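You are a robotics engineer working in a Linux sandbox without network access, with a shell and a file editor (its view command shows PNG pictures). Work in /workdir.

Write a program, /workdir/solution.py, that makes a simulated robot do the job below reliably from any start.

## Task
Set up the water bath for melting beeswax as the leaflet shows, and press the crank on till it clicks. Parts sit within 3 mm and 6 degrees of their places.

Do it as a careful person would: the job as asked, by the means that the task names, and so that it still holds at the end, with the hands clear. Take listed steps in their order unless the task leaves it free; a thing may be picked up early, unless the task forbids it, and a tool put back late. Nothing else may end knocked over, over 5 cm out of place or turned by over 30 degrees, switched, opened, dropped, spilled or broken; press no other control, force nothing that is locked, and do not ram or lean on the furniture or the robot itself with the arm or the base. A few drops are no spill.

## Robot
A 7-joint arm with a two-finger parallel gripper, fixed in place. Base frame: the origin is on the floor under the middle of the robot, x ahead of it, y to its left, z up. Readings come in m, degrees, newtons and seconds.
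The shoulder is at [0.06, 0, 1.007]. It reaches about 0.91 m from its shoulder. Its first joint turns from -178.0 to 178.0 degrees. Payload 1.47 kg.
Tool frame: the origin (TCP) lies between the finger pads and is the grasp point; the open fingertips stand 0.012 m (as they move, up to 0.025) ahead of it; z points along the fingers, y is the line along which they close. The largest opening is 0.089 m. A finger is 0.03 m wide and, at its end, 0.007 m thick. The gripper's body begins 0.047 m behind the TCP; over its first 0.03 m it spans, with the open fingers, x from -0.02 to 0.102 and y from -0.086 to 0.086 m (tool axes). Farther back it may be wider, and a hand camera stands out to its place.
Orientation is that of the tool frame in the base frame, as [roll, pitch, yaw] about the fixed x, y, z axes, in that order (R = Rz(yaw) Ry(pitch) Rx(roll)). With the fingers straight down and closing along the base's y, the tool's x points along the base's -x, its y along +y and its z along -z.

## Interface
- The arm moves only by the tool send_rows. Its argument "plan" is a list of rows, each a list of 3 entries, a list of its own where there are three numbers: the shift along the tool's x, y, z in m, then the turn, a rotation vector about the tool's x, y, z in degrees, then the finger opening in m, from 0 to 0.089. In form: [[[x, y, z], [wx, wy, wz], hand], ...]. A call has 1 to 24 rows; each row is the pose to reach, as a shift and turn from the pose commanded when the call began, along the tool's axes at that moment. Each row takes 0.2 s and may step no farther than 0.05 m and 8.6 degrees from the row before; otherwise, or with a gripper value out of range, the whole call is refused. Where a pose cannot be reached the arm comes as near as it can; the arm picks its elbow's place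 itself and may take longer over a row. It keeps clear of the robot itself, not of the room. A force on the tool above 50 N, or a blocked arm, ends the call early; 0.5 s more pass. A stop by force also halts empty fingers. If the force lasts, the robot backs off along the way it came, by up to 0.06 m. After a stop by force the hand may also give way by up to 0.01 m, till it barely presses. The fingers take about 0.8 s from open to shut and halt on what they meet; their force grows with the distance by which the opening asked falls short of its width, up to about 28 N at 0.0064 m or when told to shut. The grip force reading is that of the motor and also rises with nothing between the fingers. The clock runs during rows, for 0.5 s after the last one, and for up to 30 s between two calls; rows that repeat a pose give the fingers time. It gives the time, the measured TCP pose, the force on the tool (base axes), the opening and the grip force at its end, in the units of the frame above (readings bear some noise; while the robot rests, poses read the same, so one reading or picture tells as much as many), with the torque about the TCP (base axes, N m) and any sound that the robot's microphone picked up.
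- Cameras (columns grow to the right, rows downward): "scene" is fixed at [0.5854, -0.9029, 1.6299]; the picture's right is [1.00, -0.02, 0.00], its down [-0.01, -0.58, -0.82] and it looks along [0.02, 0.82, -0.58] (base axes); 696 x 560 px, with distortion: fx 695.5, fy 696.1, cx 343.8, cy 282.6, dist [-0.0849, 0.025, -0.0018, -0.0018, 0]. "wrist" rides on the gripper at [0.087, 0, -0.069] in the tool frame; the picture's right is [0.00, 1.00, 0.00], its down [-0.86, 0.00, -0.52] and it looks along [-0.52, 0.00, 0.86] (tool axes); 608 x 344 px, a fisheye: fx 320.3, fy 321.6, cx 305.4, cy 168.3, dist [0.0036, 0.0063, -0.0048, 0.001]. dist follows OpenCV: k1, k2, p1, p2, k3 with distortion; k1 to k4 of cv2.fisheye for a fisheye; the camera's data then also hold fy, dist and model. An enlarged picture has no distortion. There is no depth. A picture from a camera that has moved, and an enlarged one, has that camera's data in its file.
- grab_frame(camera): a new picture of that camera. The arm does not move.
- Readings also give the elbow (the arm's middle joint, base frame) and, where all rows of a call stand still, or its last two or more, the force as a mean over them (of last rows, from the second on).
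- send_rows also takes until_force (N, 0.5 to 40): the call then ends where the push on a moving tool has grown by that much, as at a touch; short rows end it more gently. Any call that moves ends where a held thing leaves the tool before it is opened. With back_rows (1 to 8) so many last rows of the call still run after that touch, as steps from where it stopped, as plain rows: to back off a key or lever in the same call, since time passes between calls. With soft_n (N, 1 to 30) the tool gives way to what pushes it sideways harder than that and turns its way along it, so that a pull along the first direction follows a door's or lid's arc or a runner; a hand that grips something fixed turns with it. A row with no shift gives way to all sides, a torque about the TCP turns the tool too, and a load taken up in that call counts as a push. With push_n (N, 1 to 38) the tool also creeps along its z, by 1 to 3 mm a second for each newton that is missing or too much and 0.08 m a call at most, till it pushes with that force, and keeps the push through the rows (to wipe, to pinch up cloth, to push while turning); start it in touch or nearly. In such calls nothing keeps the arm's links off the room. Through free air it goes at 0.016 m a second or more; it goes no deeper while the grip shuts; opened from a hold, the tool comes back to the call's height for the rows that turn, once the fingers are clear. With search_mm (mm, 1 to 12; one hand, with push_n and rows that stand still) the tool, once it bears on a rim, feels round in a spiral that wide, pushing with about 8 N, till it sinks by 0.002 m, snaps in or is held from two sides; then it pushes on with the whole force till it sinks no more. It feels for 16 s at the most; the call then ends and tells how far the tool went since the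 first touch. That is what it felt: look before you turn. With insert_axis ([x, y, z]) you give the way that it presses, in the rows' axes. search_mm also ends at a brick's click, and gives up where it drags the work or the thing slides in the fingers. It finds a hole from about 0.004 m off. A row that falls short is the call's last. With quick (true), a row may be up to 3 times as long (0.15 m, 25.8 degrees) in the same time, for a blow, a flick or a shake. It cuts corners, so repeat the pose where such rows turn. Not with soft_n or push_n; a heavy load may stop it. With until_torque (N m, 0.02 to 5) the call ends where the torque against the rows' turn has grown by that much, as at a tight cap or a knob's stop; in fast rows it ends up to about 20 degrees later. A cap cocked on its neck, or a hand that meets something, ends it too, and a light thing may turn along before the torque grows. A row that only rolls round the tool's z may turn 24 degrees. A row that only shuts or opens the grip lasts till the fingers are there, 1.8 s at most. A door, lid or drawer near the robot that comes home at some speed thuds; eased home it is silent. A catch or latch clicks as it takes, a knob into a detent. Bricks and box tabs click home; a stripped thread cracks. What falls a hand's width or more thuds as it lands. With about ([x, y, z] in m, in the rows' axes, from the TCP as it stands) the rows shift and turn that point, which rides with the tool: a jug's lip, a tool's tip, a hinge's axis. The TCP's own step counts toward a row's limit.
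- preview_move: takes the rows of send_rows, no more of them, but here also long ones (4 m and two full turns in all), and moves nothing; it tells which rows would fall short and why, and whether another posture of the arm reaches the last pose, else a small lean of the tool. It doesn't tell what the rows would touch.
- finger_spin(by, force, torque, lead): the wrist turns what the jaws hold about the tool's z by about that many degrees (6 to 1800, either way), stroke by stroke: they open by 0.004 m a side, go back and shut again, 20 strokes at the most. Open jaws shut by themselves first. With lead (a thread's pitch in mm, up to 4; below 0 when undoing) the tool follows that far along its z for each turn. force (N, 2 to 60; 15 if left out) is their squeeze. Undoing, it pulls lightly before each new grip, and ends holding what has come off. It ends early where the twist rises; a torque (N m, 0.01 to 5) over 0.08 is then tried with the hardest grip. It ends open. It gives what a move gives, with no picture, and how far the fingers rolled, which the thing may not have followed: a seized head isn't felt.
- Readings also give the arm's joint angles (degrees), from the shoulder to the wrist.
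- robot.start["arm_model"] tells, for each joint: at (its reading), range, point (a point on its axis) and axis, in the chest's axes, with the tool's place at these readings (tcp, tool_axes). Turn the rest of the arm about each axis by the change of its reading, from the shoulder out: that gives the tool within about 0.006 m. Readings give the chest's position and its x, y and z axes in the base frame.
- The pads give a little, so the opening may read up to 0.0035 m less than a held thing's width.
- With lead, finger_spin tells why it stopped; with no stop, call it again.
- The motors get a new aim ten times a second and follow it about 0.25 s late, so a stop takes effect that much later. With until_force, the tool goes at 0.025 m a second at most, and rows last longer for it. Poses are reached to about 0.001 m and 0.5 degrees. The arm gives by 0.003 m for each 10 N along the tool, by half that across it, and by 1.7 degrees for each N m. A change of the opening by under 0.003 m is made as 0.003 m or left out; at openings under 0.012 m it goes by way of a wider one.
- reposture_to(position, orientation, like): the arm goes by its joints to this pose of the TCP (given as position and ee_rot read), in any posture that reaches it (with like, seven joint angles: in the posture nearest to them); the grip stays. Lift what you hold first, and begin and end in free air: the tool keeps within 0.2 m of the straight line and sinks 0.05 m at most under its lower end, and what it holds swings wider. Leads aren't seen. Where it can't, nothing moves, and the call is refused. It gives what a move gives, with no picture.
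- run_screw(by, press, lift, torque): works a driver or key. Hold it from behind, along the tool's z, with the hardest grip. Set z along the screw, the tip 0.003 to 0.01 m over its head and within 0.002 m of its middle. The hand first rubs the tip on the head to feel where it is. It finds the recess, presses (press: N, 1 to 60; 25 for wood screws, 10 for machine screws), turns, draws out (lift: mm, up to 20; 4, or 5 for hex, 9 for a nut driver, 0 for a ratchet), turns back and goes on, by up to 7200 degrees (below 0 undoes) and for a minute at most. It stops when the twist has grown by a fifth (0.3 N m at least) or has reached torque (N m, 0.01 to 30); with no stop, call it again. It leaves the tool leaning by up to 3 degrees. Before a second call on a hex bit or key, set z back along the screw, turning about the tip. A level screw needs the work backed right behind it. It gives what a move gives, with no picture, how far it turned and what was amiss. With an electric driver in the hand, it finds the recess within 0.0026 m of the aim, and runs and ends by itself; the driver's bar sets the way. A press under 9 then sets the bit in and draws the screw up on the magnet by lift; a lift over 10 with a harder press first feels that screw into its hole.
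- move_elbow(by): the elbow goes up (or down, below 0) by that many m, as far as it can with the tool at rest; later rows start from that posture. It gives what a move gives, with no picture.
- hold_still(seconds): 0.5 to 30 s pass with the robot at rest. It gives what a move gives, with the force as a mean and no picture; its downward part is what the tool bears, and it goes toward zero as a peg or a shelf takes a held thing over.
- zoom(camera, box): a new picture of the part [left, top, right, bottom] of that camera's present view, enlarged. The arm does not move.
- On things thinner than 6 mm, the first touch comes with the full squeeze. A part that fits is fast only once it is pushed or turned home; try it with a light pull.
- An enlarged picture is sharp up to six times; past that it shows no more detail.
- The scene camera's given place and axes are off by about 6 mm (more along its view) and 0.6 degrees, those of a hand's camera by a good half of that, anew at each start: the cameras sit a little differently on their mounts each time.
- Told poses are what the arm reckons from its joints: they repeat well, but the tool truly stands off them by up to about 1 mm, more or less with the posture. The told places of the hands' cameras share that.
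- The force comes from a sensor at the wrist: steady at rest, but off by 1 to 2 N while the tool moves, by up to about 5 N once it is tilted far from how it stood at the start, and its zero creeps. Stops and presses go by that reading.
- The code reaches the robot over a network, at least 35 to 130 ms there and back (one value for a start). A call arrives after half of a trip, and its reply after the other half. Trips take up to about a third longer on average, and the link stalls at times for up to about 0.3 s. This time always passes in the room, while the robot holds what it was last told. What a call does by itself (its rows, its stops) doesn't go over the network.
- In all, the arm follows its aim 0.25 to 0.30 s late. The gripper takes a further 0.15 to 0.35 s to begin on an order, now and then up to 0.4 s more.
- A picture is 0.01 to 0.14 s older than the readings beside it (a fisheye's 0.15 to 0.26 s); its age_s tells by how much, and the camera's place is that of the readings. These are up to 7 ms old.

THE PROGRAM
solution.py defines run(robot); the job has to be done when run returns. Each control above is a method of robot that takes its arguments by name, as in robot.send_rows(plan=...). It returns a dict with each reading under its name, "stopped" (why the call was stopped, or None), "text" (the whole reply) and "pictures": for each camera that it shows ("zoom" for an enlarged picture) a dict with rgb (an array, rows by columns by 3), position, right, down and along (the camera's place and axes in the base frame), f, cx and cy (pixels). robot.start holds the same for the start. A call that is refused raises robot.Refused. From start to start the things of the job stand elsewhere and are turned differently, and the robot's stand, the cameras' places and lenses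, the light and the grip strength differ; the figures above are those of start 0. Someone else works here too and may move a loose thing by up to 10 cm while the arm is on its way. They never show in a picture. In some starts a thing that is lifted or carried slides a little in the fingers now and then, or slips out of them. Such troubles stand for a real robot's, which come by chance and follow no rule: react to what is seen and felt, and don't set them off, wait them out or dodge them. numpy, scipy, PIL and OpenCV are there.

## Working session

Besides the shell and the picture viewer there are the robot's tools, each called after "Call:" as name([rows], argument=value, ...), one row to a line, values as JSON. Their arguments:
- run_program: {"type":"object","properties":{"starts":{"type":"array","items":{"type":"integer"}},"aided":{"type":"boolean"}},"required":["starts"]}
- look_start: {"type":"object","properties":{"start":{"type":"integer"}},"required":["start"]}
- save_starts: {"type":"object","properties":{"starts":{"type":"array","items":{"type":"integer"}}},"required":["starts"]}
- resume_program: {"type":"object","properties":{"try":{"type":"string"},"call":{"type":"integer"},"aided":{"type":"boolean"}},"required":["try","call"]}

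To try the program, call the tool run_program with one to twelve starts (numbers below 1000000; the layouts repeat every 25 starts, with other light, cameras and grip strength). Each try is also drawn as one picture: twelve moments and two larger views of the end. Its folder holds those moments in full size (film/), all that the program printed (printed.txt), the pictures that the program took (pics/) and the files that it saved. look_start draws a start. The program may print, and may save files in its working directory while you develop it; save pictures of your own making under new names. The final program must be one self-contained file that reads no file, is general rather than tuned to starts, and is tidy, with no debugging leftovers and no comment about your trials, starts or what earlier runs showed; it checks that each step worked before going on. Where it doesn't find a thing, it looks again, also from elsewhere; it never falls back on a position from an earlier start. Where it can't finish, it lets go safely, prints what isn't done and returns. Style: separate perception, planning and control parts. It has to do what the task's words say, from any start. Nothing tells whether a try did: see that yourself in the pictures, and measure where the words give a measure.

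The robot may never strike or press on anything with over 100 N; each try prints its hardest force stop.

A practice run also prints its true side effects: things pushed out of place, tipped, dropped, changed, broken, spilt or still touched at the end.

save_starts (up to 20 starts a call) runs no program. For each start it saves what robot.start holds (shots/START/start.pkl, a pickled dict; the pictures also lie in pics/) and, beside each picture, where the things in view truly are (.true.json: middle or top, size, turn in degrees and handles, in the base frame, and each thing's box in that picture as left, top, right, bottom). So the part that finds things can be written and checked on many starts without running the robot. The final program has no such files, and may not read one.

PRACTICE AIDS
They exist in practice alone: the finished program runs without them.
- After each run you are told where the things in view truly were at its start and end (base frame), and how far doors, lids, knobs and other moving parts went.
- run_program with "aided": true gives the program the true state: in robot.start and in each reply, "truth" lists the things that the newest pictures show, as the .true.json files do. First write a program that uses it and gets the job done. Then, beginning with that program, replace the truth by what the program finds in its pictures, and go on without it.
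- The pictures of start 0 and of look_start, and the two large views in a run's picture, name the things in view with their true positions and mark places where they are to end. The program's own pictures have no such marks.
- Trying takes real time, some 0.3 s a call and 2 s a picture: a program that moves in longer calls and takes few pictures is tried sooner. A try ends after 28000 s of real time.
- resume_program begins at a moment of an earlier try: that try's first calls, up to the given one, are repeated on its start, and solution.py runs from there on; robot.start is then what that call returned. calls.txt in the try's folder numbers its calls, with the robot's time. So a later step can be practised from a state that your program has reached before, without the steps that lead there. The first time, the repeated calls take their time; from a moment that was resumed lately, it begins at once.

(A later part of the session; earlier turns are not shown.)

```bash
cd /workdir && cat src/j_observe.py src/k_job.py
```

```text
class Pilot:
    """Takes the hand, and what it holds, through free air."""

    def __init__(self, arm, router, world):
        self.arm, self.router, self.world = arm, router, world

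    @property
    def probe(self):
        load = self.world.load
        return probe_for(self.arm.width if load else self.arm.opening, load)

    def travel(self, goal):
        self.square_up()
        path = self.router.route(self.arm.tool, goal, self.probe)
        if path is None:
            self.rise(HIGH_UP)
            path = self.router.route(self.arm.tool, goal, self.probe)
        if path is None:
            raise Trouble("there is no free way for the hand")
        if not self.arm.follow(path[1:]):
            raise Trouble(f"the arm stopped on its way ({self.arm.reading['stopped'] or 'out of reach'})")
        if self.arm.elbow_swing > 15:
            self.arm.raise_elbow()

    def square_up(self):
        """Brings the arm back to the posture that the plans assume."""
        if self.arm.elbow_swing > 15:
            self.arm.raise_elbow()
        if self.arm.elbow_swing > 60:
            self.rise(HIGH_UP)
            self.go_home(heading(self.arm.tool[:3, 3] - self.router.kinematics.shoulder))

    def rise(self, height):
        """Lifts the hand till all of it is that high over the table, as far as reach and room allow."""
        tool, router, probe = self.arm.tool, self.router, self.probe
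        lift = self.world.table + height - carry(tool, probe[:, :3])[:, 2].min()
        best = []
        for pull in (0.0, 0.5, 1.0) if lift > 0.005 else ():
            inward = unit((router.kinematics.shoulder - tool[:3, 3]) * [1, 1, 0])
            path = straight_path(tool, shifted(tool, lift * (Z + pull * inward)), 0.01)
            free = router.room(path, probe) > min(router.room(tool[None], probe)[0], 0.01) - 0.001
            best = max(best, path[np.logical_and.accumulate(free & router.kinematics.solve(path)[1])], key=len)
        if len(best):
            self.arm.follow(best, 0.025)

    def go_home(self, swing):
        """Raises the hand in front of the shoulder, with the elbow up, facing that way (degrees)."""
        kinematics = self.router.kinematics
        home = frame(about(Z, swing) @ about(Y, 180) @ about(Z, 180),
                     kinematics.shoulder * [1, 1, 0] + about(Z, swing) @ (0.42, 0, TABLE_HEIGHT + 0.36))
        self.arm.reposture(home, kinematics.solve(home[None])[0][0])


class Observer:
    """Takes the cameras to the things and keeps the world up to date."""

    # Where the wrist camera surveys the board: x and y on it, the slant of the look and the roll of the hand.
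    STATIONS = [(0.26, -0.1, (0.3, 0.1), -40), (0.25, 0.07, (-0.1, 0.3), 20), (0.0, 0.06, (0.25, 0.25), 70),
                (0.0, -0.11, (-0.3, 0.0), 0), (-0.23, -0.1, (0.1, -0.1), -70), (-0.23, 0.07, (-0.25, 0.25), -10)]
    OTHER_STATIONS = [(x, y, (-across, along), -roll) for x, y, (across, along), roll in STATIONS]
    LARGE, SMALL = ["stand", "cover", "tealight", "lid"], ["pan", "paddle", "crank", "holder", "beaker", "thermometer"]

    def __init__(self, arm, eyes, pilot, world):
        self.arm, self.eyes, self.pilot, self.world = arm, eyes, pilot, world

    def survey(self):
        """Finds the board, calibrates the cameras and finds all things on the board."""
        world, eyes = self.world, self.eyes
        world.add(self._board())
        world.level_board(TABLE_HEIGHT + BOARD_THICKNESS)
        self.pilot.go_home(heading(world["board"].centre - self.pilot.router.kinematics.shoulder))
        views = self._tour(self.STATIONS)
        views.append(eyes.look(eyes.wrist, self.arm.tool[:3, 3], 0.06))
        world.calibrate(eyes, views)
        self._collect(self.LARGE, views)
        world.refine(eyes, views, self.LARGE, (0.0015,) + FINE_BLURS)
        if "stand" in world.bodies:
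            world.level_board(world["stand"].pose[2, 3])
        self._collect(self.SMALL, views)
        if not world.bodies.keys() >= {*self.LARGE, *self.SMALL}:
            self._collect(self.LARGE + self.SMALL, views + self._tour(self.OTHER_STATIONS), thorough=True)
        for body in world.standing():
            world.set_down(body)

    def _board(self):
        for swing in (None, 0, 50, -50):
            if swing is not None:
                self.pilot.go_home(swing)
                self.arm.rest()
            for camera in (self.eyes.scene, self.eyes.wrist):
                board = find_board(self.eyes.look(camera))
                if board is not None:
                    return board
        raise Trouble("the board isn't to be seen")

    def _collect(self, names, views, thorough=False):
        for name in names:
            body = None if name in self.world.bodies else self.world.find(name, views, thorough=thorough)
            if body is not None:
                self.world.add(body)

    def _tour(self, stations):
        """Wrist views from the stations, and of the scene camera's tiles those that the arm blocks least."""
        board, views, tiles = self.world["board"].pose, [], {}
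        for x, y, slant, roll in stations:
            views += self._look_from(carry(board, (x, y, 0.02)), 0.19, 0.34, board[:3, :3] @ (*slant, -1), roll)
            for index, centre in enumerate(self._tile_centres()):
                blocked = self.eyes.share_blocked(centre, 0.16)
                if index not in tiles or blocked < tiles[index][0] - 0.05:
                    tiles[index] = blocked, self.eyes.look(self.eyes.scene, centre, 0.23)
        return views + [view for _, view in tiles.values() if view is not None]

    def _look_from(self, target, radius, distance, look, roll):
        """The wrist camera's view of the target about along `look`, as a list that is empty if it can't get there."""
        self.pilot.rise(OVER_LOOSE_THINGS)
        with self.world.fenced():
            tool = self.pilot.router.viewpoint(target, distance, look, roll)
            if tool is None:
                return []
            self.arm.opening = OPEN
            self.pilot.travel(tool)
        self.arm.rest()
        return list(filter(None, [self.eyes.look(self.eyes.wrist, target, radius)]))

    def _look_from_sides(self, target, radius, azimuths):
        outward, views = unit((target - self.pilot.router.kinematics.shoulder) * [1, 1, 0]), []
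        for azimuth in azimuths:
            views += self._look_from(target, radius, 0.3, 0.45 * about(Z, azimuth) @ outward - Z, -0.5 * azimuth)
            views += filter(None, [self.eyes.look(self.eyes.scene, target, max(radius, 0.11))])
        return views

    def _tile_centres(self):
        return carry(self.world["board"].pose, [(x, -0.01, 0.03) for x in (-0.24, 0.0, 0.24)])

    def tiles(self):
        return list(filter(None, [self.eyes.look(self.eyes.scene, centre, 0.23) for centre in self._tile_centres()]))

    def glance(self, centre, radius):
        """Both cameras' views of a place, from where the hand is."""
        self.arm.rest()
        return list(filter(None, [self.eyes.look(self.eyes.wrist, centre, radius),
                                  self.eyes.look(self.eyes.scene, centre, max(radius, 0.11))]))

    def confirm(self, name):
        """Whether a thing is where it is thought to be; brings its pose up to date."""
        body = self.world[name]
        centre = carry(body.placed(self.arm.tool), body.shape.centre)
        return self.world.track(name, self.glance(centre, body.shape.radius + 0.025))

    def check_table(self):
        """Finds again whatever has been moved."""
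        world, views = self.world, self.tiles()
        if world.seems_moved(world.landmark, views):
            self.search_bath()
        for body in world.standing([*FIXTURES, *world.installed]):
            if world.seems_moved(body.name, views):
                self.search(body.name)

    def search(self, name):
        """Looks for a thing: round its last place, from more and more sides, and then all over the board."""
        world = self.world
        old, body = world.bodies.pop(name, None), None
        self.arm.rest(1.5)
        if old is not None:
            views = self._look_from_sides(old.centre, 0.16, (-70, 70))
            body = world.find(name, views, old.centre, 0.15, thorough=True)
        for stations in (self.STATIONS, self.OTHER_STATIONS):
            body = body or world.find(name, self._tour(stations), thorough=True)
        if body is None:
            raise Trouble(f"the {name} isn't to be seen")
        world.set_down(body)
        world.add(body)

    def search_bath(self):
        """Finds the stand again, with all that is in it; a hand that is full stays where it is."""
        world, near = self.world, self.world["stand"].centre
        views = self.glance(near, 0.22) if world.load else self._look_from_sides(near, 0.22, (-70, 70))
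        if not (world.track(world.landmark, views) or world.find_bath(views)):
            raise Trouble("the stand isn't to be seen")

    def inspect_bath(self):
        """The parts of the bath that a look from two sides shows off their places."""
        world = self.world
        views = self._look_from_sides(world[world.landmark].centre + 0.03 * Z, 0.12, (-70, 70))
        shown = [name for name in world.installed[1:] if name not in ("tealight", "beaker", "paddle")]
        return [name for name in shown if not (world.track(name, views) and world.is_seated(name))]
# ======================================================================
# Control: the job
# ======================================================================

TOUCH = 3.5         # newtons
HARD_PRESS = 40.0   # newtons
ATTEMPTS = 12


class Handler:
    """Takes parts and puts them down, by sight and touch."""

    def __init__(self, arm, pilot, observer, planner, world):
        self.arm, self.pilot, self.observer, self.planner, self.world = arm, pilot, observer, planner, world
        self.plan = None

    def grasp(self, name, plan):
        """Shuts the fingers on a part; returns the part's pose."""
        arm, world = self.arm, self.world
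        arm.opening, before = opening_round(plan.width), world[name].pose
        self.pilot.travel(backed(plan.pose @ plan.grip, APPROACH))
        if not self.observer.confirm(name):
            raise Trouble(f"the {name} isn't where it was")
        world.set_down(world[name])
        self.plan = plan = plan._replace(pose=world[name].pose @ inverse(before) @ plan.pose)
        if not self.planner.can_take(name, plan, 0.0):
            raise Trouble(f"the {name} lies otherwise than it seemed")
        tool = plan.pose @ plan.grip
        arm.follow([backed(tool, 0.035)], 0.015)
        if arm.follow([backed(tool, 0.012)], 0.005, until_force=TOUCH):
            arm.follow([tool], 0.003, until_force=TOUCH)
        if pose_gap(arm.tool, tool)[0] < 0.003:
            arm.set_opening(0.0)
        if not (arm.opening == 0 and self.grips()):
            arm.set_opening(opening_round(plan.width))
            self.draw_back()
            self.planner.failed.append(plan)
            raise Trouble(f"the fingers didn't get hold of the {name}")
        return plan.pose

    def take(self, name, plan):
        pose = self.grasp(name, plan)
        self.world.add(self.world[name].moved(inverse(self.arm.tool) @ pose, held=True))
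        self.arm.follow([shifted(self.arm.aim, plan.rise * Z)], 0.01)
        if not self.holds():
            raise Trouble(f"the {name} isn't in the hand")

    def grips(self):
        return max(self.plan.width - 0.0045, self.plan.width / 2) < self.arm.width < self.plan.width + 0.003

    def holds(self):
        return self.grips() and self.observer.confirm(self.world.load.name)

    def hover(self, goal, depth):
        """Carries the load to where it waits over a goal that lies so deep; returns views of both."""
        load = self.world.load
        self.pilot.travel(shifted(goal @ inverse(load.pose), (depth + LIFT) * Z))
        centre = carry(shifted(goal, (depth + 0.5 * LIFT) * Z), load.shape.centre * [1, 1, 0.5])
        views = self.observer.glance(centre, max(load.shape.radius, 0.05) + 0.035)
        if not (self.grips() and self.world.track(load.name, views)):
            raise Trouble(f"the {load.name} isn't in the hand")
        return views

    def line_up(self):
        """Brings the load over its place in the bath till the pictures show it there; returns that place."""
        world, name, goal = self.world, self.world.load.name, None
        guides = [other for other in world.installed if other in (world.landmark, SEATS[name].parent, "paddle")]
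        for _ in range(5):
            target = self.planner.seat_target(name)
            goal = self.planner.best_goal(world.load, self.plan.width, target) if goal is None else goal
            if goal is None:
                break
            views = self.hover(goal, target.depth)
            if world.track(world.landmark, views):
                world.match_load(guides, views)
            else:
                self.observer.search_bath()
            goal = world.nearest_goal(name, goal)
            distance, angle = pose_gap(shifted(goal, (target.depth + LIFT) * Z), self.arm.tool @ world.load.pose)
            if not self.planner.can_leave(name, goal @ inverse(world.load.pose), self.plan.width, target.depth, 0.0):
                goal = None
            elif distance < 0.003 and angle < 2.5:
                return goal
        raise Trouble(f"the {name} can't be put in with this grip")

    def lower(self, tool, depth, entry=np.zeros(3)):
        """Lowers the load, slowly where it enters (shifted by entry) and where it lands, till it touches.

        Returns how far above the given tool pose that was."""
        legs = [(depth + 0.015, entry, 0.01), (depth + 0.004, entry, 0.005), (depth - 0.005, entry, 0.0015),
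                (0.003, 0.0, 0.004), (-0.004, 0.0, 0.001)]
        for height, shift, step in legs:
            if height < 0 or 0.003 <= height < self.arm.aim[2, 3] - tool[2, 3] - 0.002:
                if not self.arm.follow([shifted(tool, shift + height * Z)], step, until_force=TOUCH):
                    break
        return self.arm.tool[2, 3] - tool[2, 3]

    def insert(self):
        """Puts the load into its place in the bath and lets go of it."""
        arm, world, name = self.arm, self.world, self.world.load.name
        depth = SEATS[name].depth * MM
        for _ in range(3):
            goal = self.line_up()
            shaft = carry(world["paddle"].pose, 0.11 * Z) if name == "lid" else goal[:3, 3]
            height = self.lower(goal @ inverse(world.load.pose), depth, (shaft - goal[:3, 3]) * [1, 1, 0])
            if not self.grips():
                raise Trouble(f"the {name} isn't in the hand")
            if name == "crank" and height < depth - 0.004:
                self.press()
                return self.release()
            if height < 0.0028:
                return self.release()
            arm.follow([shifted(arm.aim, (depth + LIFT - height) * Z)], 0.008)
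        self.planner.failed.append(self.plan)
        raise Trouble(f"the {name} doesn't go in")

    def press(self):
        """From a touch, presses straight down harder and harder till there is a click, and eases off again."""
        arm = self.arm
        start, touch, unloaded, clicks = arm.aim, arm.tool, arm.force[2], arm.clicks
        for _ in range(12):
            spare, drift = HARD_PRESS - arm.force[2] + unloaded, (arm.tool - touch)[:3, 3]
            if arm.clicks > clicks or spare < 1 or drift[2] < -0.012:
                break
            if not arm.follow([shifted(arm.aim, -drift * [1, 1, 0] - 0.004 * Z)], 0.002, until_force=min(spare, 40.0)):
                break
        arm.follow([shifted(start, (arm.tool - touch)[2, 3] * Z)], 0.006)

    def park(self, target):
        """Puts the load down on the board."""
        goal = self.planner.best_goal(self.world.load, self.plan.width, target)
        if goal is None:
            raise Trouble(f"there is no place to put the {self.world.load.name} down")
        self.hover(goal, 0.0)
        self.lower(goal @ inverse(self.world.load.pose), 0.0)
        self.release()

    def put_back(self):
        """Lets down whatever the fingers hold, by touch alone, where they took it."""
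        tool = self.plan.pose @ self.plan.grip
        self.pilot.travel(shifted(tool, (self.plan.rise + LIFT) * Z))
        self.arm.follow([shifted(tool, -0.01 * Z)], 0.003, until_force=TOUCH)
        self.release()

    def unload(self):
        """Empties the hand after something went wrong."""
        load = self.world.load
        if self.arm.width < 0.0015:
            self.world.add(load.moved(self.arm.tool @ load.pose))
            self.observer.search(load.name)
            return
        with contextlib.suppress(Trouble):
            if self.holds():
                self.park(self.planner.return_target(self.plan, load.name))
        if self.world.load is not None:
            self.put_back()

    def release(self):
        load = self.world.load
        self.world.add(load.moved(self.arm.tool @ load.pose))
        self.let_go(load.name)

    def let_go(self, name):
        self.arm.set_opening(opening_to_release(self.plan.width))
        self.draw_back()
        if not self.observer.confirm(name):
            raise Trouble(f"the {name} didn't stay where it was put")

    def draw_back(self):
        self.arm.follow([backed(self.arm.aim, APPROACH)], 0.01)


class Job:
    """Goes through the leaflet's steps, checks each and tries again where one goes wrong."""

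    def __init__(self, robot):
        kinematics = Kinematics(robot.start)
        self.arm, self.world = Arm(robot), World()
        self.planner = Planner(kinematics, self.world)
        self.pilot = Pilot(self.arm, self.planner.router, self.world)
        self.observer = Observer(self.arm, Eyes(self.arm, kinematics), self.pilot, self.world)
        self.handler = Handler(self.arm, self.pilot, self.observer, self.planner, self.world)

    def persist(self, step, name):
        """Repeats a step that concerns the named part till it reports that it is done."""
        trouble = None
        for _ in range(ATTEMPTS):
            try:
                if trouble or name not in self.world.bodies:
                    self.recover(name)
                    trouble = None
                if step(name):
                    return
            except Trouble as error:
                trouble = error
        raise trouble or Trouble(f"the {name} doesn't come right")

    def recover(self, name):
        """Empties the hand and finds the part again."""
        if self.world.load is not None:
            self.handler.unload()
        elif name not in self.world.bodies or not self.observer.confirm(name):
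            self.observer.search(name)

    def install(self, name):
        if self.world.is_seated(name):
            self.world.installed.append(name)
            return True
        self.observer.check_table()
        plan, direct = self.planner.next_move(name)
        if plan is None:
            raise Trouble(f"there is no way to grip the {name}")
        self.handler.take(name, plan)
        if direct:
            self.handler.insert()
        else:
            self.handler.park(Target(plan.goal[None], 0.0, 0.0))
        return False

    def press_crank(self, name):
        """Presses on the hub with shut fingertips unless the crank has clicked already."""
        if self.arm.clicks:
            return True
        tool = self.planner.crank_press()
        if tool is None:
            raise Trouble("the crank's hub can't be reached")
        self.arm.opening = 0.0
        self.pilot.travel(shifted(tool, LIFT * Z))
        self.handler.lower(tool, 0.0)
        self.handler.press()
        self.arm.follow([shifted(tool, LIFT * Z)], 0.01)
        self.observer.confirm(name)
        return False

    def crank_angle(self):
        """Degrees from the direction of the thermometer's socket to that of the crank."""
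        return wrap(heading(self.world["crank"].pose[:3, 0]) - heading(self.world["cover"].pose[:3, 0]))

    def swing_crank_aside(self, name):
        angle = self.crank_angle()
        if abs(angle) > 60:
            return True
        sides = sorted((80, -80), key=lambda side: abs(side - angle))
        self.turn_crank(name, [side - angle for side in sides])
        return False

    def point_crank(self, name):
        angle = self.crank_angle()
        if abs(angle) < 3:
            return True
        self.turn_crank(name, [-angle])
        return False

    def turn_crank(self, name, choices):
        """Turns the crank by its hub, by the first of the angles that the arm can manage."""
        plan = next(filter(None, map(self.planner.crank_turn, choices)), None)
        if plan is None:
            raise Trouble("the crank can't be turned")
        pose, world = levelled(self.handler.grasp(name, plan)), self.world
        start, degrees = self.arm.tool, wrap(heading(plan.goal[:3, 0]) - heading(pose[:3, 0]))
        self.arm.follow(spun(pose, np.linspace(0, degrees, 25)[1:]) @ inverse(pose) @ self.arm.aim, 0.01, 5.0)
        turned = heading(self.arm.tool[:3, 1]) - heading(start[:3, 1])
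        for body in (world[name], world["paddle"]):
            body.pose = spun(body.pose, turned)
        self.handler.let_go(name)

    def steps(self):
        steps = [(f"putting in the {name}", self.install, name) for name in SEATS]
        steps[-1:-1] = [("pressing the crank till it clicks", self.press_crank, "crank"),
                        ("swinging the crank aside", self.swing_crank_aside, "crank")]
        return [("finding the stand", lambda name: True, "stand"), *steps,
                ("pointing the crank as the leaflet shows", self.point_crank, "crank")]

    def withdraw(self):
        """Leaves the hand empty and clear of everything."""
        with contextlib.suppress(Trouble):
            if self.world.load is not None:
                self.handler.unload()
        with contextlib.suppress(Trouble):
            self.pilot.rise(HIGH_UP)

    def run(self):
        todo = self.steps()
        try:
            self.observer.survey()
            while todo:
                self.persist(*todo[0][1:])
                todo.pop(0)
            for name in self.observer.inspect_bath():
                print(f"Not done: the {name} isn't seen at its place.")
        except Trouble as trouble:
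            print(f"Stopped, as {trouble}. Not done: {'; '.join(step[0] for step in todo) or 'the last look'}.")
        self.withdraw()


def run(robot):
    Job(robot).run()
```

```bash
cd /workdir && cat dev/logger.py dev/rec.py dev/t9.py dev/t7.py dev/lg dev/sub.py; ls runs dev/cache /tmp/*.pkl
```

```text
import pickle, time, traceback
_LOG=open('log.txt','w'); _N=[0]; _REC=[]; _JOB=[None]; _TRUTH={}
_NAMES={'warmer stand':'stand','unlit tea light':'tealight','oblong water pan':'pan','red pan cover':'cover','melting beaker':'beaker','stirring paddle':'paddle','beaker lid':'lid','dial thermometer':'thermometer','stirring crank':'crank','thermometer holder':'holder'}
def _log(*a): print(*a,file=_LOG,flush=True)
def _r(x,n=1): return np.round(np.asarray(x,float),n).tolist()
class _Spy:
    def __init__(s,robot): s._robot=robot; s.start=robot.start; s.Refused=robot.Refused
    def __getattr__(s,name):
        f=getattr(s._robot,name)
        def g(**k):
            _N[0]+=1
            r=f(**k)
            if r.get('truth'):
                t=r['truth']; t=t['things'] if isinstance(t,dict) else t
                _TRUTH.update({_NAMES.get(x['name']):x for x in t})
            if name not in('zoom','preview_move'):
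                extra=[l for l in r['text'].split('\n') if l.split(':')[0] not in('t','position','ee_rot','ft_force','moment','gripper_width','gripper_force','joint angles','elbow','chest position','chest axes','mean force',"joints allow a turn about the tool's z of")]
                if name!='hold_still' or extra: _log(f"  #{_N[0]} {name[:4]} t{r['t']:.0f} n{len(k.get('plan',[]))}",{a:b for a,b in k.items() if a not in('plan','position','orientation','like')} or '',_r(np.array(r['position'])*1000),'F',_r(r['ft_force']),'w',_r(r['gripper_width']*1000),'q',[int(q) for q in r['joint angles']],'|'.join(extra).replace('the force on the tool changed by as much as was asked; the commanded pose now lies on the row\'s line, as far along as the tool got','TOUCH')[:300])
            return r
        return g
def _state(w): return dict(bodies={n:(b.pose.copy(),b.held) for n,b in w.bodies.items()},table=w.table,installed=list(w.installed))
def _viewrec(v): return dict({k:x for k,x in v.__dict__.items() if k not in('rgb','hand','_levels','_oriented','camera')},camera=v.camera.name,error=v.camera.error.copy(),beige=v.camera.beige)
def _patch(cls,name,after=None,before=None):
    f=getattr(cls,name)
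    def g(s,*a,**k):
        t0=time.process_time(); c=before(s,*a,**k) if before else None
        r=f(s,*a,**k)
        if after: after(s,r,c,time.process_time()-t0,*a,**k)
        return r
    setattr(cls,name,g)
def _look(s,r,c,dt,*a,**k):
    if r is not None: r.call=_N[0]
_patch(Eyes,'look',_look)
def _err(b,tool):
    if b.name not in _TRUTH: return ''
    return 'vs truth '+str(_r((carry(b.placed(tool),b.shape.centre)-_TRUTH[b.name]['centre'])*1000))+f" tilt {tilt(b.placed(tool)):.1f}/{_TRUTH[b.name]['tilt']}"
def _delta(old,new): return f"d{_r((new[:3,3]-old[:3,3])*1000)} r{_r(np.degrees(rotation_vector(new[:3,:3]@old[:3,:3].T)))}"
def _track(s,r,c,dt,name,views):
    _REC.append(dict(kind='track',name=name,before=c,after=_state(s),views=[_viewrec(v) for v in views],ok=r))
    _log(f"[{len(_REC)-1}] track {name}{'(held)' if s[name].held else ''} {r}",_delta(c['bodies'][name][0],s[name].pose),'agree',[_r(agreement(s[name],[v],s.others(name)),2) for v in views],_err(s[name],views[0].tool),f'{dt:.1f}s')
_patch(World,'track',_track,lambda s,*a,**k:_state(s))
def _match(s,r,c,dt,names,views):
    _REC.append(dict(kind='match',name=s.load.name,names=list(names),before=c,after=_state(s),views=[_viewrec(v) for v in views]))
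    _log(f"[{len(_REC)-1}] match",*[n+' '+_delta(c['bodies'][n][0],s[n].pose)+' '+str([_r(agreement(s[n],[v],s.others(n)),2) for v in views]) for n in [s.load.name,*names]],'slip',[_r(v.slip[:3]*1000) for v in views])
_patch(World,'match_load',_match,lambda s,*a,**k:_state(s))
def _find(s,r,c,dt,name,views,*a,**k):
    _REC.append(dict(kind='find',name=name,args=(a,k),before=c,views=[_viewrec(v) for v in views],ok=r is not None))
    if r is None or a or k.get('thorough'): _log(f"[{len(_REC)-1}] find {name}",len(views),None if r is None else (_r(r.centre*1000),_r(tilt(r.pose)),_r(agreement(r,views,s.others(name)),2)),f'{dt:.1f}s')
_patch(World,'find',_find,lambda s,*a,**k:_state(s))
def _moved(s,r,c,dt,name,views):
    if r:
        _REC.append(dict(kind='moved',name=name,before=_state(s),views=[_viewrec(v) for v in views])); _log(f"[{len(_REC)-1}] seems moved {name}")
_patch(World,'seems_moved',_moved)
def _transfer(s,r,c,dt,name):
    r,direct=r if isinstance(name,str) else (r,'turn %.0f'%name)
    _REC.append(dict(kind='plan',name=name,before=_state(s.world),views=[],plan=r and (r.pose,tuple(r.hold),*r[2:])))
    _log(f"[{len(_REC)-1}] plan {name} direct={direct}",None if r is None else f"lean {lean_of(r.pose@r.grip):.0f}/{lean_of(r.goal@r.grip):.0f} w{r.width*1000:.0f} cost {r.cost:.1f} grip {_r(r.grip[:3,3]*1000)}",f'{dt:.1f}s')
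_patch(Planner,'next_move',_transfer); _patch(Planner,'crank_turn',_transfer)
def _lower(s,r,c,dt,*a,**k): _log('lowered to',_r(r*1000))
_patch(Handler,'lower',_lower)
def _send(s,r,c,dt,poses,**k):
    if r and not k.get('quiet'): _log('      lag',_r((s.tool[:3,3]-poses[-1][:3,3])*1000),_r(pose_gap(s.tool,poses[-1])[1],2))
_patch(Arm,'send',_send)
def _rest(s,r,c,dt,*a): _log('      rest',_r((s.tool[:3,3]-c[:3,3])*1000),_r(pose_gap(s.tool,c)[1],2),'F',_r(s.reading['ft_force']))
_patch(Arm,'rest',_rest,lambda s,*a:s.aim.copy())
def _installed(s,r,c,dt,step,name):
    if name=='stand': return
    w=s.world; _log(f"== {step.__name__} {name} done at call {_N[0]}; misfit",_r(np.array(w.misfit(name))*[1000,1]))
    e=s.observer.eyes
    _REC.append(dict(kind='done',name=name,call=_N[0],before=_state(w),views=[],cams={c.name:(c.error,c.beige) for c in(e.wrist,e.scene)}))
_patch(Job,'persist',_installed)
_patch(Observer,'inspect_bath',lambda s,r,c,dt:_log('inspect',r,{n:_r(np.array(s.world.misfit(n))*[1000,1]) for n in SEATS}))
_patch(Job,'__init__',lambda s,*a:_JOB.__setitem__(0,s))
def _trouble(s,*a): Exception.__init__(s,*a); _log('!! Trouble',*a)
Trouble.__init__=_trouble
_run=run
def run(robot):
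    t0=time.time()
    try: _run(_Spy(robot))
    except Exception: _log(traceback.format_exc()); print(traceback.format_exc()[-300:])
    finally:
        _log('real %.0f cpu %.0f calls %d'%(time.time()-t0,time.process_time(),_N[0]))
        pickle.dump(dict(rec=_REC,start=robot.start),open('rec.pkl','wb'))
exec(open('/workdir/dev/lib.py').read())
import types
class Run:
    def __init__(s,d):
        s.d='/workdir/runs/'+d; D=pickle.load(open(s.d+'/rec.pkl','rb')); s.rec=D['rec']; s.start=st=D['start']
        s.eyes=types.SimpleNamespace(wrist=Camera('wrist',st['pictures']['wrist'],doubt(0.004,0.4),doubt(0.0003,0.03)),scene=Camera('scene',st['pictures']['scene'],doubt(0.008,0.7),doubt(0.001,0.01)))
        s.kin=Kinematics(st)
        calls=[int(l.split()[0]) for l in open(s.d+'/calls.txt') if l.strip().endswith('zoom')]; s.files=dict(zip(calls,sorted(glob.glob(s.d+'/pics/*_zoom.png'),key=lambda f:int(f.split('/')[-1].split('_')[0]))))
    def rgb(s,call): return np.ascontiguousarray(cv2.imread(s.files[call])[...,::-1])
    def views(s,i):
        out=[]
        for e in s.rec[i]['views']:
            v=View.__new__(View); v.__dict__.update({k:x for k,x in e.items() if k not in('error','beige')}); v.camera=getattr(s.eyes,e['camera']); v.camera.error=e['error']; v.camera.beige=e['beige']
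            v.rgb=s.rgb(e['call']); v._levels={}; v._oriented=None; v.hand=[hand_body(v.opening)]+[CAMERA_BODY]*(e['camera']!='wrist'); out.append(v)
        return out
    def world(s,i,key='before'):
        st=s.rec[i].get(key) or s.rec[i]['before']; w=World(); w.table=st['table']; w.installed=list(st['installed'])
        for n,(p,h) in st['bodies'].items():
            if n in SHAPES: w.add(Body(n,SHAPES[n],p.copy(),h))
        return w
    def ims(s,i,key='after',names=None):
        w=s.world(i,key); n=s.rec[i]['name']
        names=names or [n]+list(s.rec[i].get('names',[]))
        return [overlay(v,[w[k] for k in names if k in w.bodies],list(w.bodies.values())) for v in s.views(i)]
if __name__=='__main__':
    ims=[]
    for a in sys.argv[1:]:
        d,ii=a.split(':'); R=Run(d)
        for i in ii.split(','): ims+=R.ims(int(i))
    mont(ims,min(4,len(ims)),'/workdir/pics/a.png',400 if len(ims)>2 else 600)
import sys
ARGS=sys.argv[1:]
exec(open('/workdir/dev/lib.py').read())
def world_of(s):
    w=World()
    for n,p in pickle.load(open(f'/tmp/world{s}.pkl','rb')).items(): w.add(Body(n,SHAPES[n],p))
    w.level_board(0.75)
    for b in w.standing(): w.set_down(b)
    return w,Kinematics(pickle.load(open(f'/workdir/shots/{s}/start.pkl','rb')))
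def desc(p): return f"{lean_of(p.pose@p.grip):.0f}/{lean_of(p.goal@p.grip):.0f},w{p.width*1000:.0f},c{p.cost:.1f}"
for s in map(int,ARGS):
    w,kin=world_of(s); P=Planner(kin,w); out=[]
    for n,seat in SEATS.items():
        if n not in w.bodies: continue
        t0=time.time(); b=w[n]; tag=''; T=P.seat_target(n)
        if n=='thermometer' and pose_gap(w['crank'].pose,w.seat('crank'))[1]<45: w['crank'].pose=spun(w['crank'].pose,90)
        plan=P.transfer(b,T)
        if plan is None or plan.cost>6:
            p2=P.stopover(b,T,plan.cost+1.5 if plan else np.inf)
            if p2 is None and plan is None: out.append(f'{n[:5]}:FAIL,{time.time()-t0:.0f}s'); b.pose=w.goals(n)[0]; w.installed.append(n); continue
            if p2: tag=f'[{plan and desc(plan)}]park({desc(p2)})'; b.pose=p2.goal; plan=P.transfer(b,T)
        t1=time.time()
        w.add(b.moved(inverse(plan.grip),True))
        r=P.router.route(shifted(plan.pose@plan.grip,plan.rise*Z),shifted(plan.goal@plan.grip,(seat.depth*MM+LIFT)*Z),probe_for(plan.width,w[n]))
        w.add(b.moved(plan.goal)); w.installed.append(n)
        if n in('cover','crank','thermometer') or plan.cost>3 or r is None or t1-t0>4: out.append(f"{n[:5]}:{tag}{desc(plan)}{'' if r is not None else ' NOROUTE'},{t1-t0:.0f}s")
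    print(s,' '.join(out),flush=True)
exec(open('/workdir/dev/lib.py').read())
import json,types
def truth(s):
    t={}
    for f in glob.glob(f'/workdir/shots/{s%25}/pics/*.true.json')+glob.glob(f'/workdir/shots/{s%25+25}/pics/*.true.json'):
        t.update({NAMES.get(x['name']):x for x in json.load(open(f))['things']})
    return t
def loadviews(path):
    d=pickle.load(open(path,'rb')); st=d['start']
    eyes=types.SimpleNamespace(wrist=Camera('wrist',st['pictures']['wrist'],doubt(0.004,0.4),doubt(0.0003,0.03)),scene=Camera('scene',st['pictures']['scene'],doubt(0.008,0.7),doubt(0.001,0.01)))
    views=[]
    for e in d['views']:
        v=View.__new__(View); v.__dict__.update(e); v.camera=getattr(eyes,e['camera']); v._levels={}; v._oriented=None; v.hand=[hand_body(v.opening)]+[CAMERA_BODY]*(e['camera']!='wrist'); views.append(v)
    return d,eyes,views
def do(s,path,show=False):
    d,eyes,views=loadviews(path); tr=truth(s)
    w=World(); w.add(Body('board',SHAPES['board'],levelled(d['board'])))
    views=views[1:]
    t0=time.time(); w.calibrate(eyes,views); t1=time.time()
    out=[]
    for n in Observer.LARGE+Observer.SMALL:
        b=w.find(n,views)
        if b is None:
            t2=time.time(); b=w.find(n,views,thorough=True); out.append(f'{n[:5]}:THOROUGH {time.time()-t2:.0f}s')
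        if b is None: out.append(f'{n[:5]}:MISSING'); continue
        w.add(b)
        if n=='lid':
            w.refine(eyes,views,Observer.LARGE,(0.0015,)+FINE_BLURS); w.level_board(w['stand'].pose[2,3])
    for n,b in w.bodies.items():
        if n in tr and n not in('leaflet','board'): out.append(f"{n[:3]}:{np.linalg.norm(b.centre-tr[n]['centre'])*1000:.1f}/{abs(angle_between(b.pose[:3,2],Z)-tr[n]['tilt']):.0f}/{agreement(b,views,w.others(n)):.2f}")
    print(s,'%.0f+%.0fs'%(t1-t0,time.time()-t1),' '.join(out),flush=True)
    if show: mont([overlay(v,w.standing(),w.standing()) for v in views],4,'/workdir/pics/a.png',500)
    return w,eyes,views
if __name__=='__main__':
    ss=[int(a) for a in sys.argv[1:]]
    for s in ss: do(s,sorted(glob.glob(f'/workdir/runs/00[89]_start{s}/data.pkl'))[-1],len(ss)==1)
#!/bin/bash
# short log: dev/lg 012_start1 [from-regex]
grep -v '^   \|^  #' /workdir/runs/$1/log.txt | sed -n "/${2:-.}/,\$p" | sed 's/ slip \[\[.*//; s/ [0-9.]*s$//; s/, /,/g' | cut -c1-${3:-150}
def sub(path, old, new, count=1):
    path='/workdir/'+path; s=open(path).read()
    assert old in s, (path, old[:60])
    open(path,'w').write(s.replace(old,new,count))
/tmp/cal0.pkl
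/tmp/state0.pkl
/tmp/world0.pkl
/tmp/world1.pkl
/tmp/world10.pkl
/tmp/world11.pkl
/tmp/world12.pkl
/tmp/world2.pkl
/tmp/world3.pkl
/tmp/world4.pkl
/tmp/world5.pkl
/tmp/world6.pkl
/tmp/world7.pkl
/tmp/world8.pkl
/tmp/world9.pkl

dev/cache:
world0.pkl
world1.pkl
world10.pkl
world11.pkl
world12.pkl
world2.pkl
world3.pkl
world4.pkl
world5.pkl
world6.pkl
world7.pkl
world8.pkl
world9.pkl

runs:
002_start0
004_start0
005_start0
006_start0
007_start0
007_start9
008_start0
009_start1
009_start10
009_start11
009_start12
009_start2
009_start3
009_start4
009_start5
009_start6
009_start7
009_start8
009_start9
010_start3
010_start6
011_start0
011_start1
011_start2
011_start3
011_start5
011_start6
012_start0
012_start1
012_start2
012_start3
012_start5
012_start6
```

```bash
cd /workdir && cat dev/lib.py; dev/lg 012_start1 'crank done' 170; grep -n "Trouble" -B6 runs/012_start5/log.txt | head -40 | cut -c1-200
```

```text
import sys,pickle,glob,time
src=''.join(open(f).read() for f in sorted(glob.glob('/workdir/src/*.py')))
open('/tmp/_all.py','w').write(src)
exec(compile(src,'/tmp/_all.py','exec'))
np.set_printoptions(precision=4,suppress=True,linewidth=160)
def overlay(view,bodies,scene,zoom=1.0,gamma=0.7,reach=0.0015):
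    im=(255*(view.rgb/255.)**gamma).astype(np.uint8)
    im=cv2.resize(im,None,fx=zoom,fy=zoom,interpolation=cv2.INTER_CUBIC if zoom>1 else cv2.INTER_AREA)
    for b in bodies:
        for t in traces_of(b,[view],scene,reach):
            o,tr=t.match(0.0005)
            for p,w in zip(t.pixels,tr/t.weight):
                cv2.circle(im,tuple(np.rint(((p+0.5)*zoom-0.5)*8).astype(int)),9,(0,255,0) if w>0.4 else (255,0,255),-1,cv2.LINE_AA,3)
    return im
def mont(ims,cols,path,size=None):
    if size: ims=[cv2.resize(i,None,fx=size/max(i.shape[:2]),fy=size/max(i.shape[:2]),interpolation=cv2.INTER_AREA) for i in ims]
    h=max(i.shape[0] for i in ims); w=max(i.shape[1] for i in ims)
    rows=-(-len(ims)//cols); M=np.zeros((rows*h,cols*w,3),np.uint8)
    for k,i in enumerate(ims): M[(k//cols)*h:(k//cols)*h+i.shape[0],(k%cols)*w:(k%cols)*w+i.shape[1]]=i
    cv2.imwrite(path,M[...,::-1])
NAMES={'warmer stand':'stand','unlit tea light':'tealight','oblong water pan':'pan','red pan cover':'cover','melting beaker':'beaker','stirring paddle':'paddle','beaker lid':'lid','dial thermometer':'thermometer','stirring crank':'crank','holder':'holder','thermometer holder':'holder','beige prep board':'board','water bath leaflet':'leaflet'}
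== install crank done at call 287; misfit [1.0,1.7]
== press_crank crank done at call 287; misfit [1.0,1.7]
== swing_crank_aside crank done at call 287; misfit [1.0,1.7]
[78] plan thermometer direct=True lean 34/30 w35 cost 1.6 grip [9.4,-0.0,77.3]
!! Trouble there is no free way for the hand
[79] track thermometer True d[0.3,-0.6,0.6] r[-0.3,0.5,-0.0] agree [0.84,0.81] vs truth [0.9,-2.2,0.7] tilt 63.7/64
[80] plan thermometer direct=True lean 34/30 w35 cost 1.6 grip [9.4,-0.0,77.3]
!! Trouble there is no free way for the hand
[81] track thermometer True d[-0.0,0.0,0.0] r[0.0,0.0,0.0] agree [0.83,0.81] vs truth [0.9,-2.2,0.7] tilt 63.7/64
[82] plan thermometer direct=True lean 34/30 w35 cost 1.6 grip [9.4,-0.0,77.3]
!! Trouble there is no free way for the hand
[83] track thermometer True d[0.0,-0.0,0.0] r[-0.0,-0.0,-0.0] agree [0.84,0.81] vs truth [0.9,-2.2,0.8] tilt 63.8/64
[84] plan thermometer direct=True lean 34/30 w35 cost 1.6 grip [9.4,-0.0,77.3]
!! Trouble there is no free way for the hand
[85] track thermometer True d[-0.0,0.0,-0.0] r[-0.0,0.0,0.0] agree [0.84,0.81] vs truth [0.9,-2.2,0.7] tilt 63.7/64
[86] plan thermometer direct=True lean 34/30 w35 cost 1.6 grip [9.4,-0.0,77.3]
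!! Trouble there is no free way for the hand
[87] track thermometer True d[-0.0,-0.0,0.0] r[-0.0,0.0,0.0] agree [0.83,0.81] vs truth [0.9,-2.2,0.8] tilt 63.7/64
[88] plan thermometer direct=True lean 34/30 w35 cost 1.6 grip [9.4,-0.0,77.3]
!! Trouble there is no free way for the hand
[89] track thermometer True d[0.0,0.0,-0.0] r[-0.0,-0.0,-0.0] agree [0.84,0.8] vs truth [0.9,-2.2,0.7] tilt 63.7/64
[90] plan thermometer direct=True lean 34/30 w35 cost 1.6 grip [9.4,-0.0,77.3]
!! Trouble there is no free way for the hand
[91] track thermometer True d[0.0,-0.0,-0.0] r[-0.0,-0.0,-0.0] agree [0.83,0.8] vs truth [0.9,-2.2,0.7] tilt 63.7/64
[92] plan thermometer direct=True lean 34/30 w35 cost 1.6 grip [9.4,-0.0,77.3]
!! Trouble there is no free way for the hand
[93] track thermometer True d[-0.0,0.0,0.0] r[0.0,0.0,0.0] agree [0.84,0.8] vs truth [0.9,-2.2,0.7] tilt 63.7/64
[94] plan thermometer direct=True lean 34/30 w35 cost 1.6 grip [9.4,-0.0,77.3]
!! Trouble there is no free way for the hand
[95] track thermometer True d[0.0,0.0,0.0] r[0.0,-0.0,-0.0] agree [0.84,0.81] vs truth [0.9,-2.2,0.7] tilt 63.7/64
[96] plan thermometer direct=True lean 34/30 w35 cost 1.6 grip [9.4,-0.0,77.3]
!! Trouble there is no free way for the hand
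[97] track thermometer True d[-0.0,-0.0,0.0] r[0.0,0.0,0.0] agree [0.83,0.81] vs truth [0.9,-2.2,0.7] tilt 63.7/64
[98] plan thermometer direct=True lean 34/30 w35 cost 1.6 grip [9.4,-0.0,77.3]
!! Trouble there is no free way for the hand
[99] track thermometer True d[0.0,0.0,0.0] r[0.0,-0.0,0.0] agree [0.84,0.81] vs truth [0.9,-2.2,0.7] tilt 63.8/64
[100] plan thermometer direct=True lean 34/30 w35 cost 1.6 grip [9.4,-0.0,77.3]
!! Trouble there is no free way for the hand
real 757 cpu 72 calls 369
86-  #82 send t126 n5  [513.1, -149.4, 837.2] F [0.0, 0.0, -2.9] w 2.9 q [-37, 12, 19, 125, -6, 43, 61] 
87-      lag [-0.0, -0.1, 0.4] 0.3
88-      rest [-0.1, -0.1, 0.2] 0.3 F [0.1, 0.1, -2.8]
89-[20] track pan(held) True d[0.0, 0.4, -0.7] r[-0.6, -0.8, 0.3] agree [0.64, 0.63] vs truth [-0.2, -0.3, 2.7] tilt 1.5/1 0.4s
90-  #86 move t128 n0 {'by': 0.3} [513.0, -149.4, 837.0] F [0.0, 0.1, -2.9] w 2.9 q [-37, 12, 19, 125, -6, 43, 61] out of reach, approached as far as the arm can: row 1
91-  #87 send t130 n17  [513.7, -203.3, 902.3] F [0.1, 0.1, 0.0] w 0.0 q [-41, 9, 17, 117, -3, 53, 31] stopped in row 7: the held thing left the tool; the commanded pose is now the measured one
92:!! Trouble the arm stopped on its way (stopped in row 7: the held thing left the tool; the commanded pose is now the measured one)
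--
115-      lag [-0.1, 0.1, 0.0] 0.26
116-  #111 send t157 n7 {'until_force': 3.5} [534.9, -131.8, 811.4] F [0.3, 0.1, -0.3] w 14.7 q [-32, 18, 17, 122, -8, 40, 60] 
117-      lag [-0.3, -0.2, -0.4] 0.26
118-  #112 send t159 n2  [534.8, -131.5, 811.2] F [0.3, 0.5, -0.3] w 2.9 q [-32, 18, 17, 122, -8, 40, 60] 
119-      lag [-0.4, 0.1, -0.6] 0.26
120-  #113 send t161 n5  [534.9, -131.6, 837.4] F [0.0, 0.1, -0.5] w 0.0 q [-32, 15, 18, 121, -6, 43, 59] stopped in row 5: the held thing left the tool; the commanded pose is now the measured one
121:!! Trouble the pan isn't in the hand
--
417-== install crank done at call 331; misfit [0.7, 0.2]
418-== press_crank crank done at call 331; misfit [0.7, 0.2]
419-== swing_crank_aside crank done at call 331; misfit [0.7, 0.2]
420-[81] plan thermometer direct=True lean 19/60 w35 cost 2.5 grip [16.3, -0.0, 70.4] 1.6s
421-  #335 send t436 n9  [348.4, -250.3, 1054.6] F [0.6, -0.2, -1.0] w 47.4 q [-60, -18, -16, 143, 69, 84, -126] 
422-      lag [-0.2, -0.2, -0.7] 0.14
423:!! Trouble there is no free way for the hand
424-      rest [0.0, -0.4, -0.8] 0.1 F [0.7, -0.3, -1.0]
425-[82] track thermometer True d[-0.4, 0.8, 0.2] r[0.0, 0.5, -0.7] agree [0.85, 0.72] vs truth [0.6, 0.2, -0.3] tilt 73.5/74 0.2s
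426-[83] plan thermometer direct=True lean 19/60 w35 cost 2.5 grip [18.8, -0.0, 66.1] 1.4s
427-  #342 move t440 n0 {'by': 0.3} [348.6, -250.4, 1054.6] F [0.7, -0.3, -1.0] w 47.4 q [-60, -18, -16, 143, 69, 84, -126] out of reach, approached as far as the arm can: row 1
428:!! Trouble there is no free way for the hand
429-      rest [0.0, -0.1, -0.2] 0.04 F [0.7, -0.4, -1.1]
430-[84] track thermometer True d[0.1, -0.0, -0.2] r[0.1, -0.2, 0.1] agree [0.85, 0.71] vs truth [0.7, 0.2, -0.4] tilt 73.3/74 0.2s
431-[85] plan thermometer direct=True lean 19/60 w35 cost 2.5 grip [18.8, -0.0, 66.1] 1.4s
432-  #349 move t445 n0 {'by': 0.3} [348.6, -250.4, 1054.6] F [0.7, -0.4, -1.0] w 47.4 q [-60, -18, -16, 143, 69, 84, -126] out of reach, approached as far as the arm can: row 1
433:!! Trouble there is no free way for the hand
434-      rest [0.0, -0.0, -0.2] 0.02 F [0.7, -0.4, -1.1]
435-[86] track thermometer True d[-0.0, 0.1, -0.0] r[0.0, -0.0, -0.0] agree [0.85, 0.71] vs truth [0.7, 0.3, -0.4] tilt 73.3/74 0.2s
436-[87] plan thermometer direct=True lean 19/60 w35 cost 2.5 grip [18.8, -0.0, 66.1] 1.4s
437-  #356 move t450 n0 {'by': 0.3} [348.6, -250.4, 1054.6] F [0.7, -0.3, -1.0] w 47.4 q [-60, -18, -16, 143, 69, 84, -126] out of reach, approached as far as the arm can: row 1
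438:!! Trouble there is no free way for the hand
439-      rest [0.0, -0.0, 0.0] 0.01 F [0.7, -0.4, -1.0]
440-[88] track thermometer True d[0.0, -0.0, 0.1] r[-0.0, -0.0, 0.0] agree [0.85, 0.71] vs truth [0.7, 0.2, -0.4] tilt 73.3/74 0.2s
```

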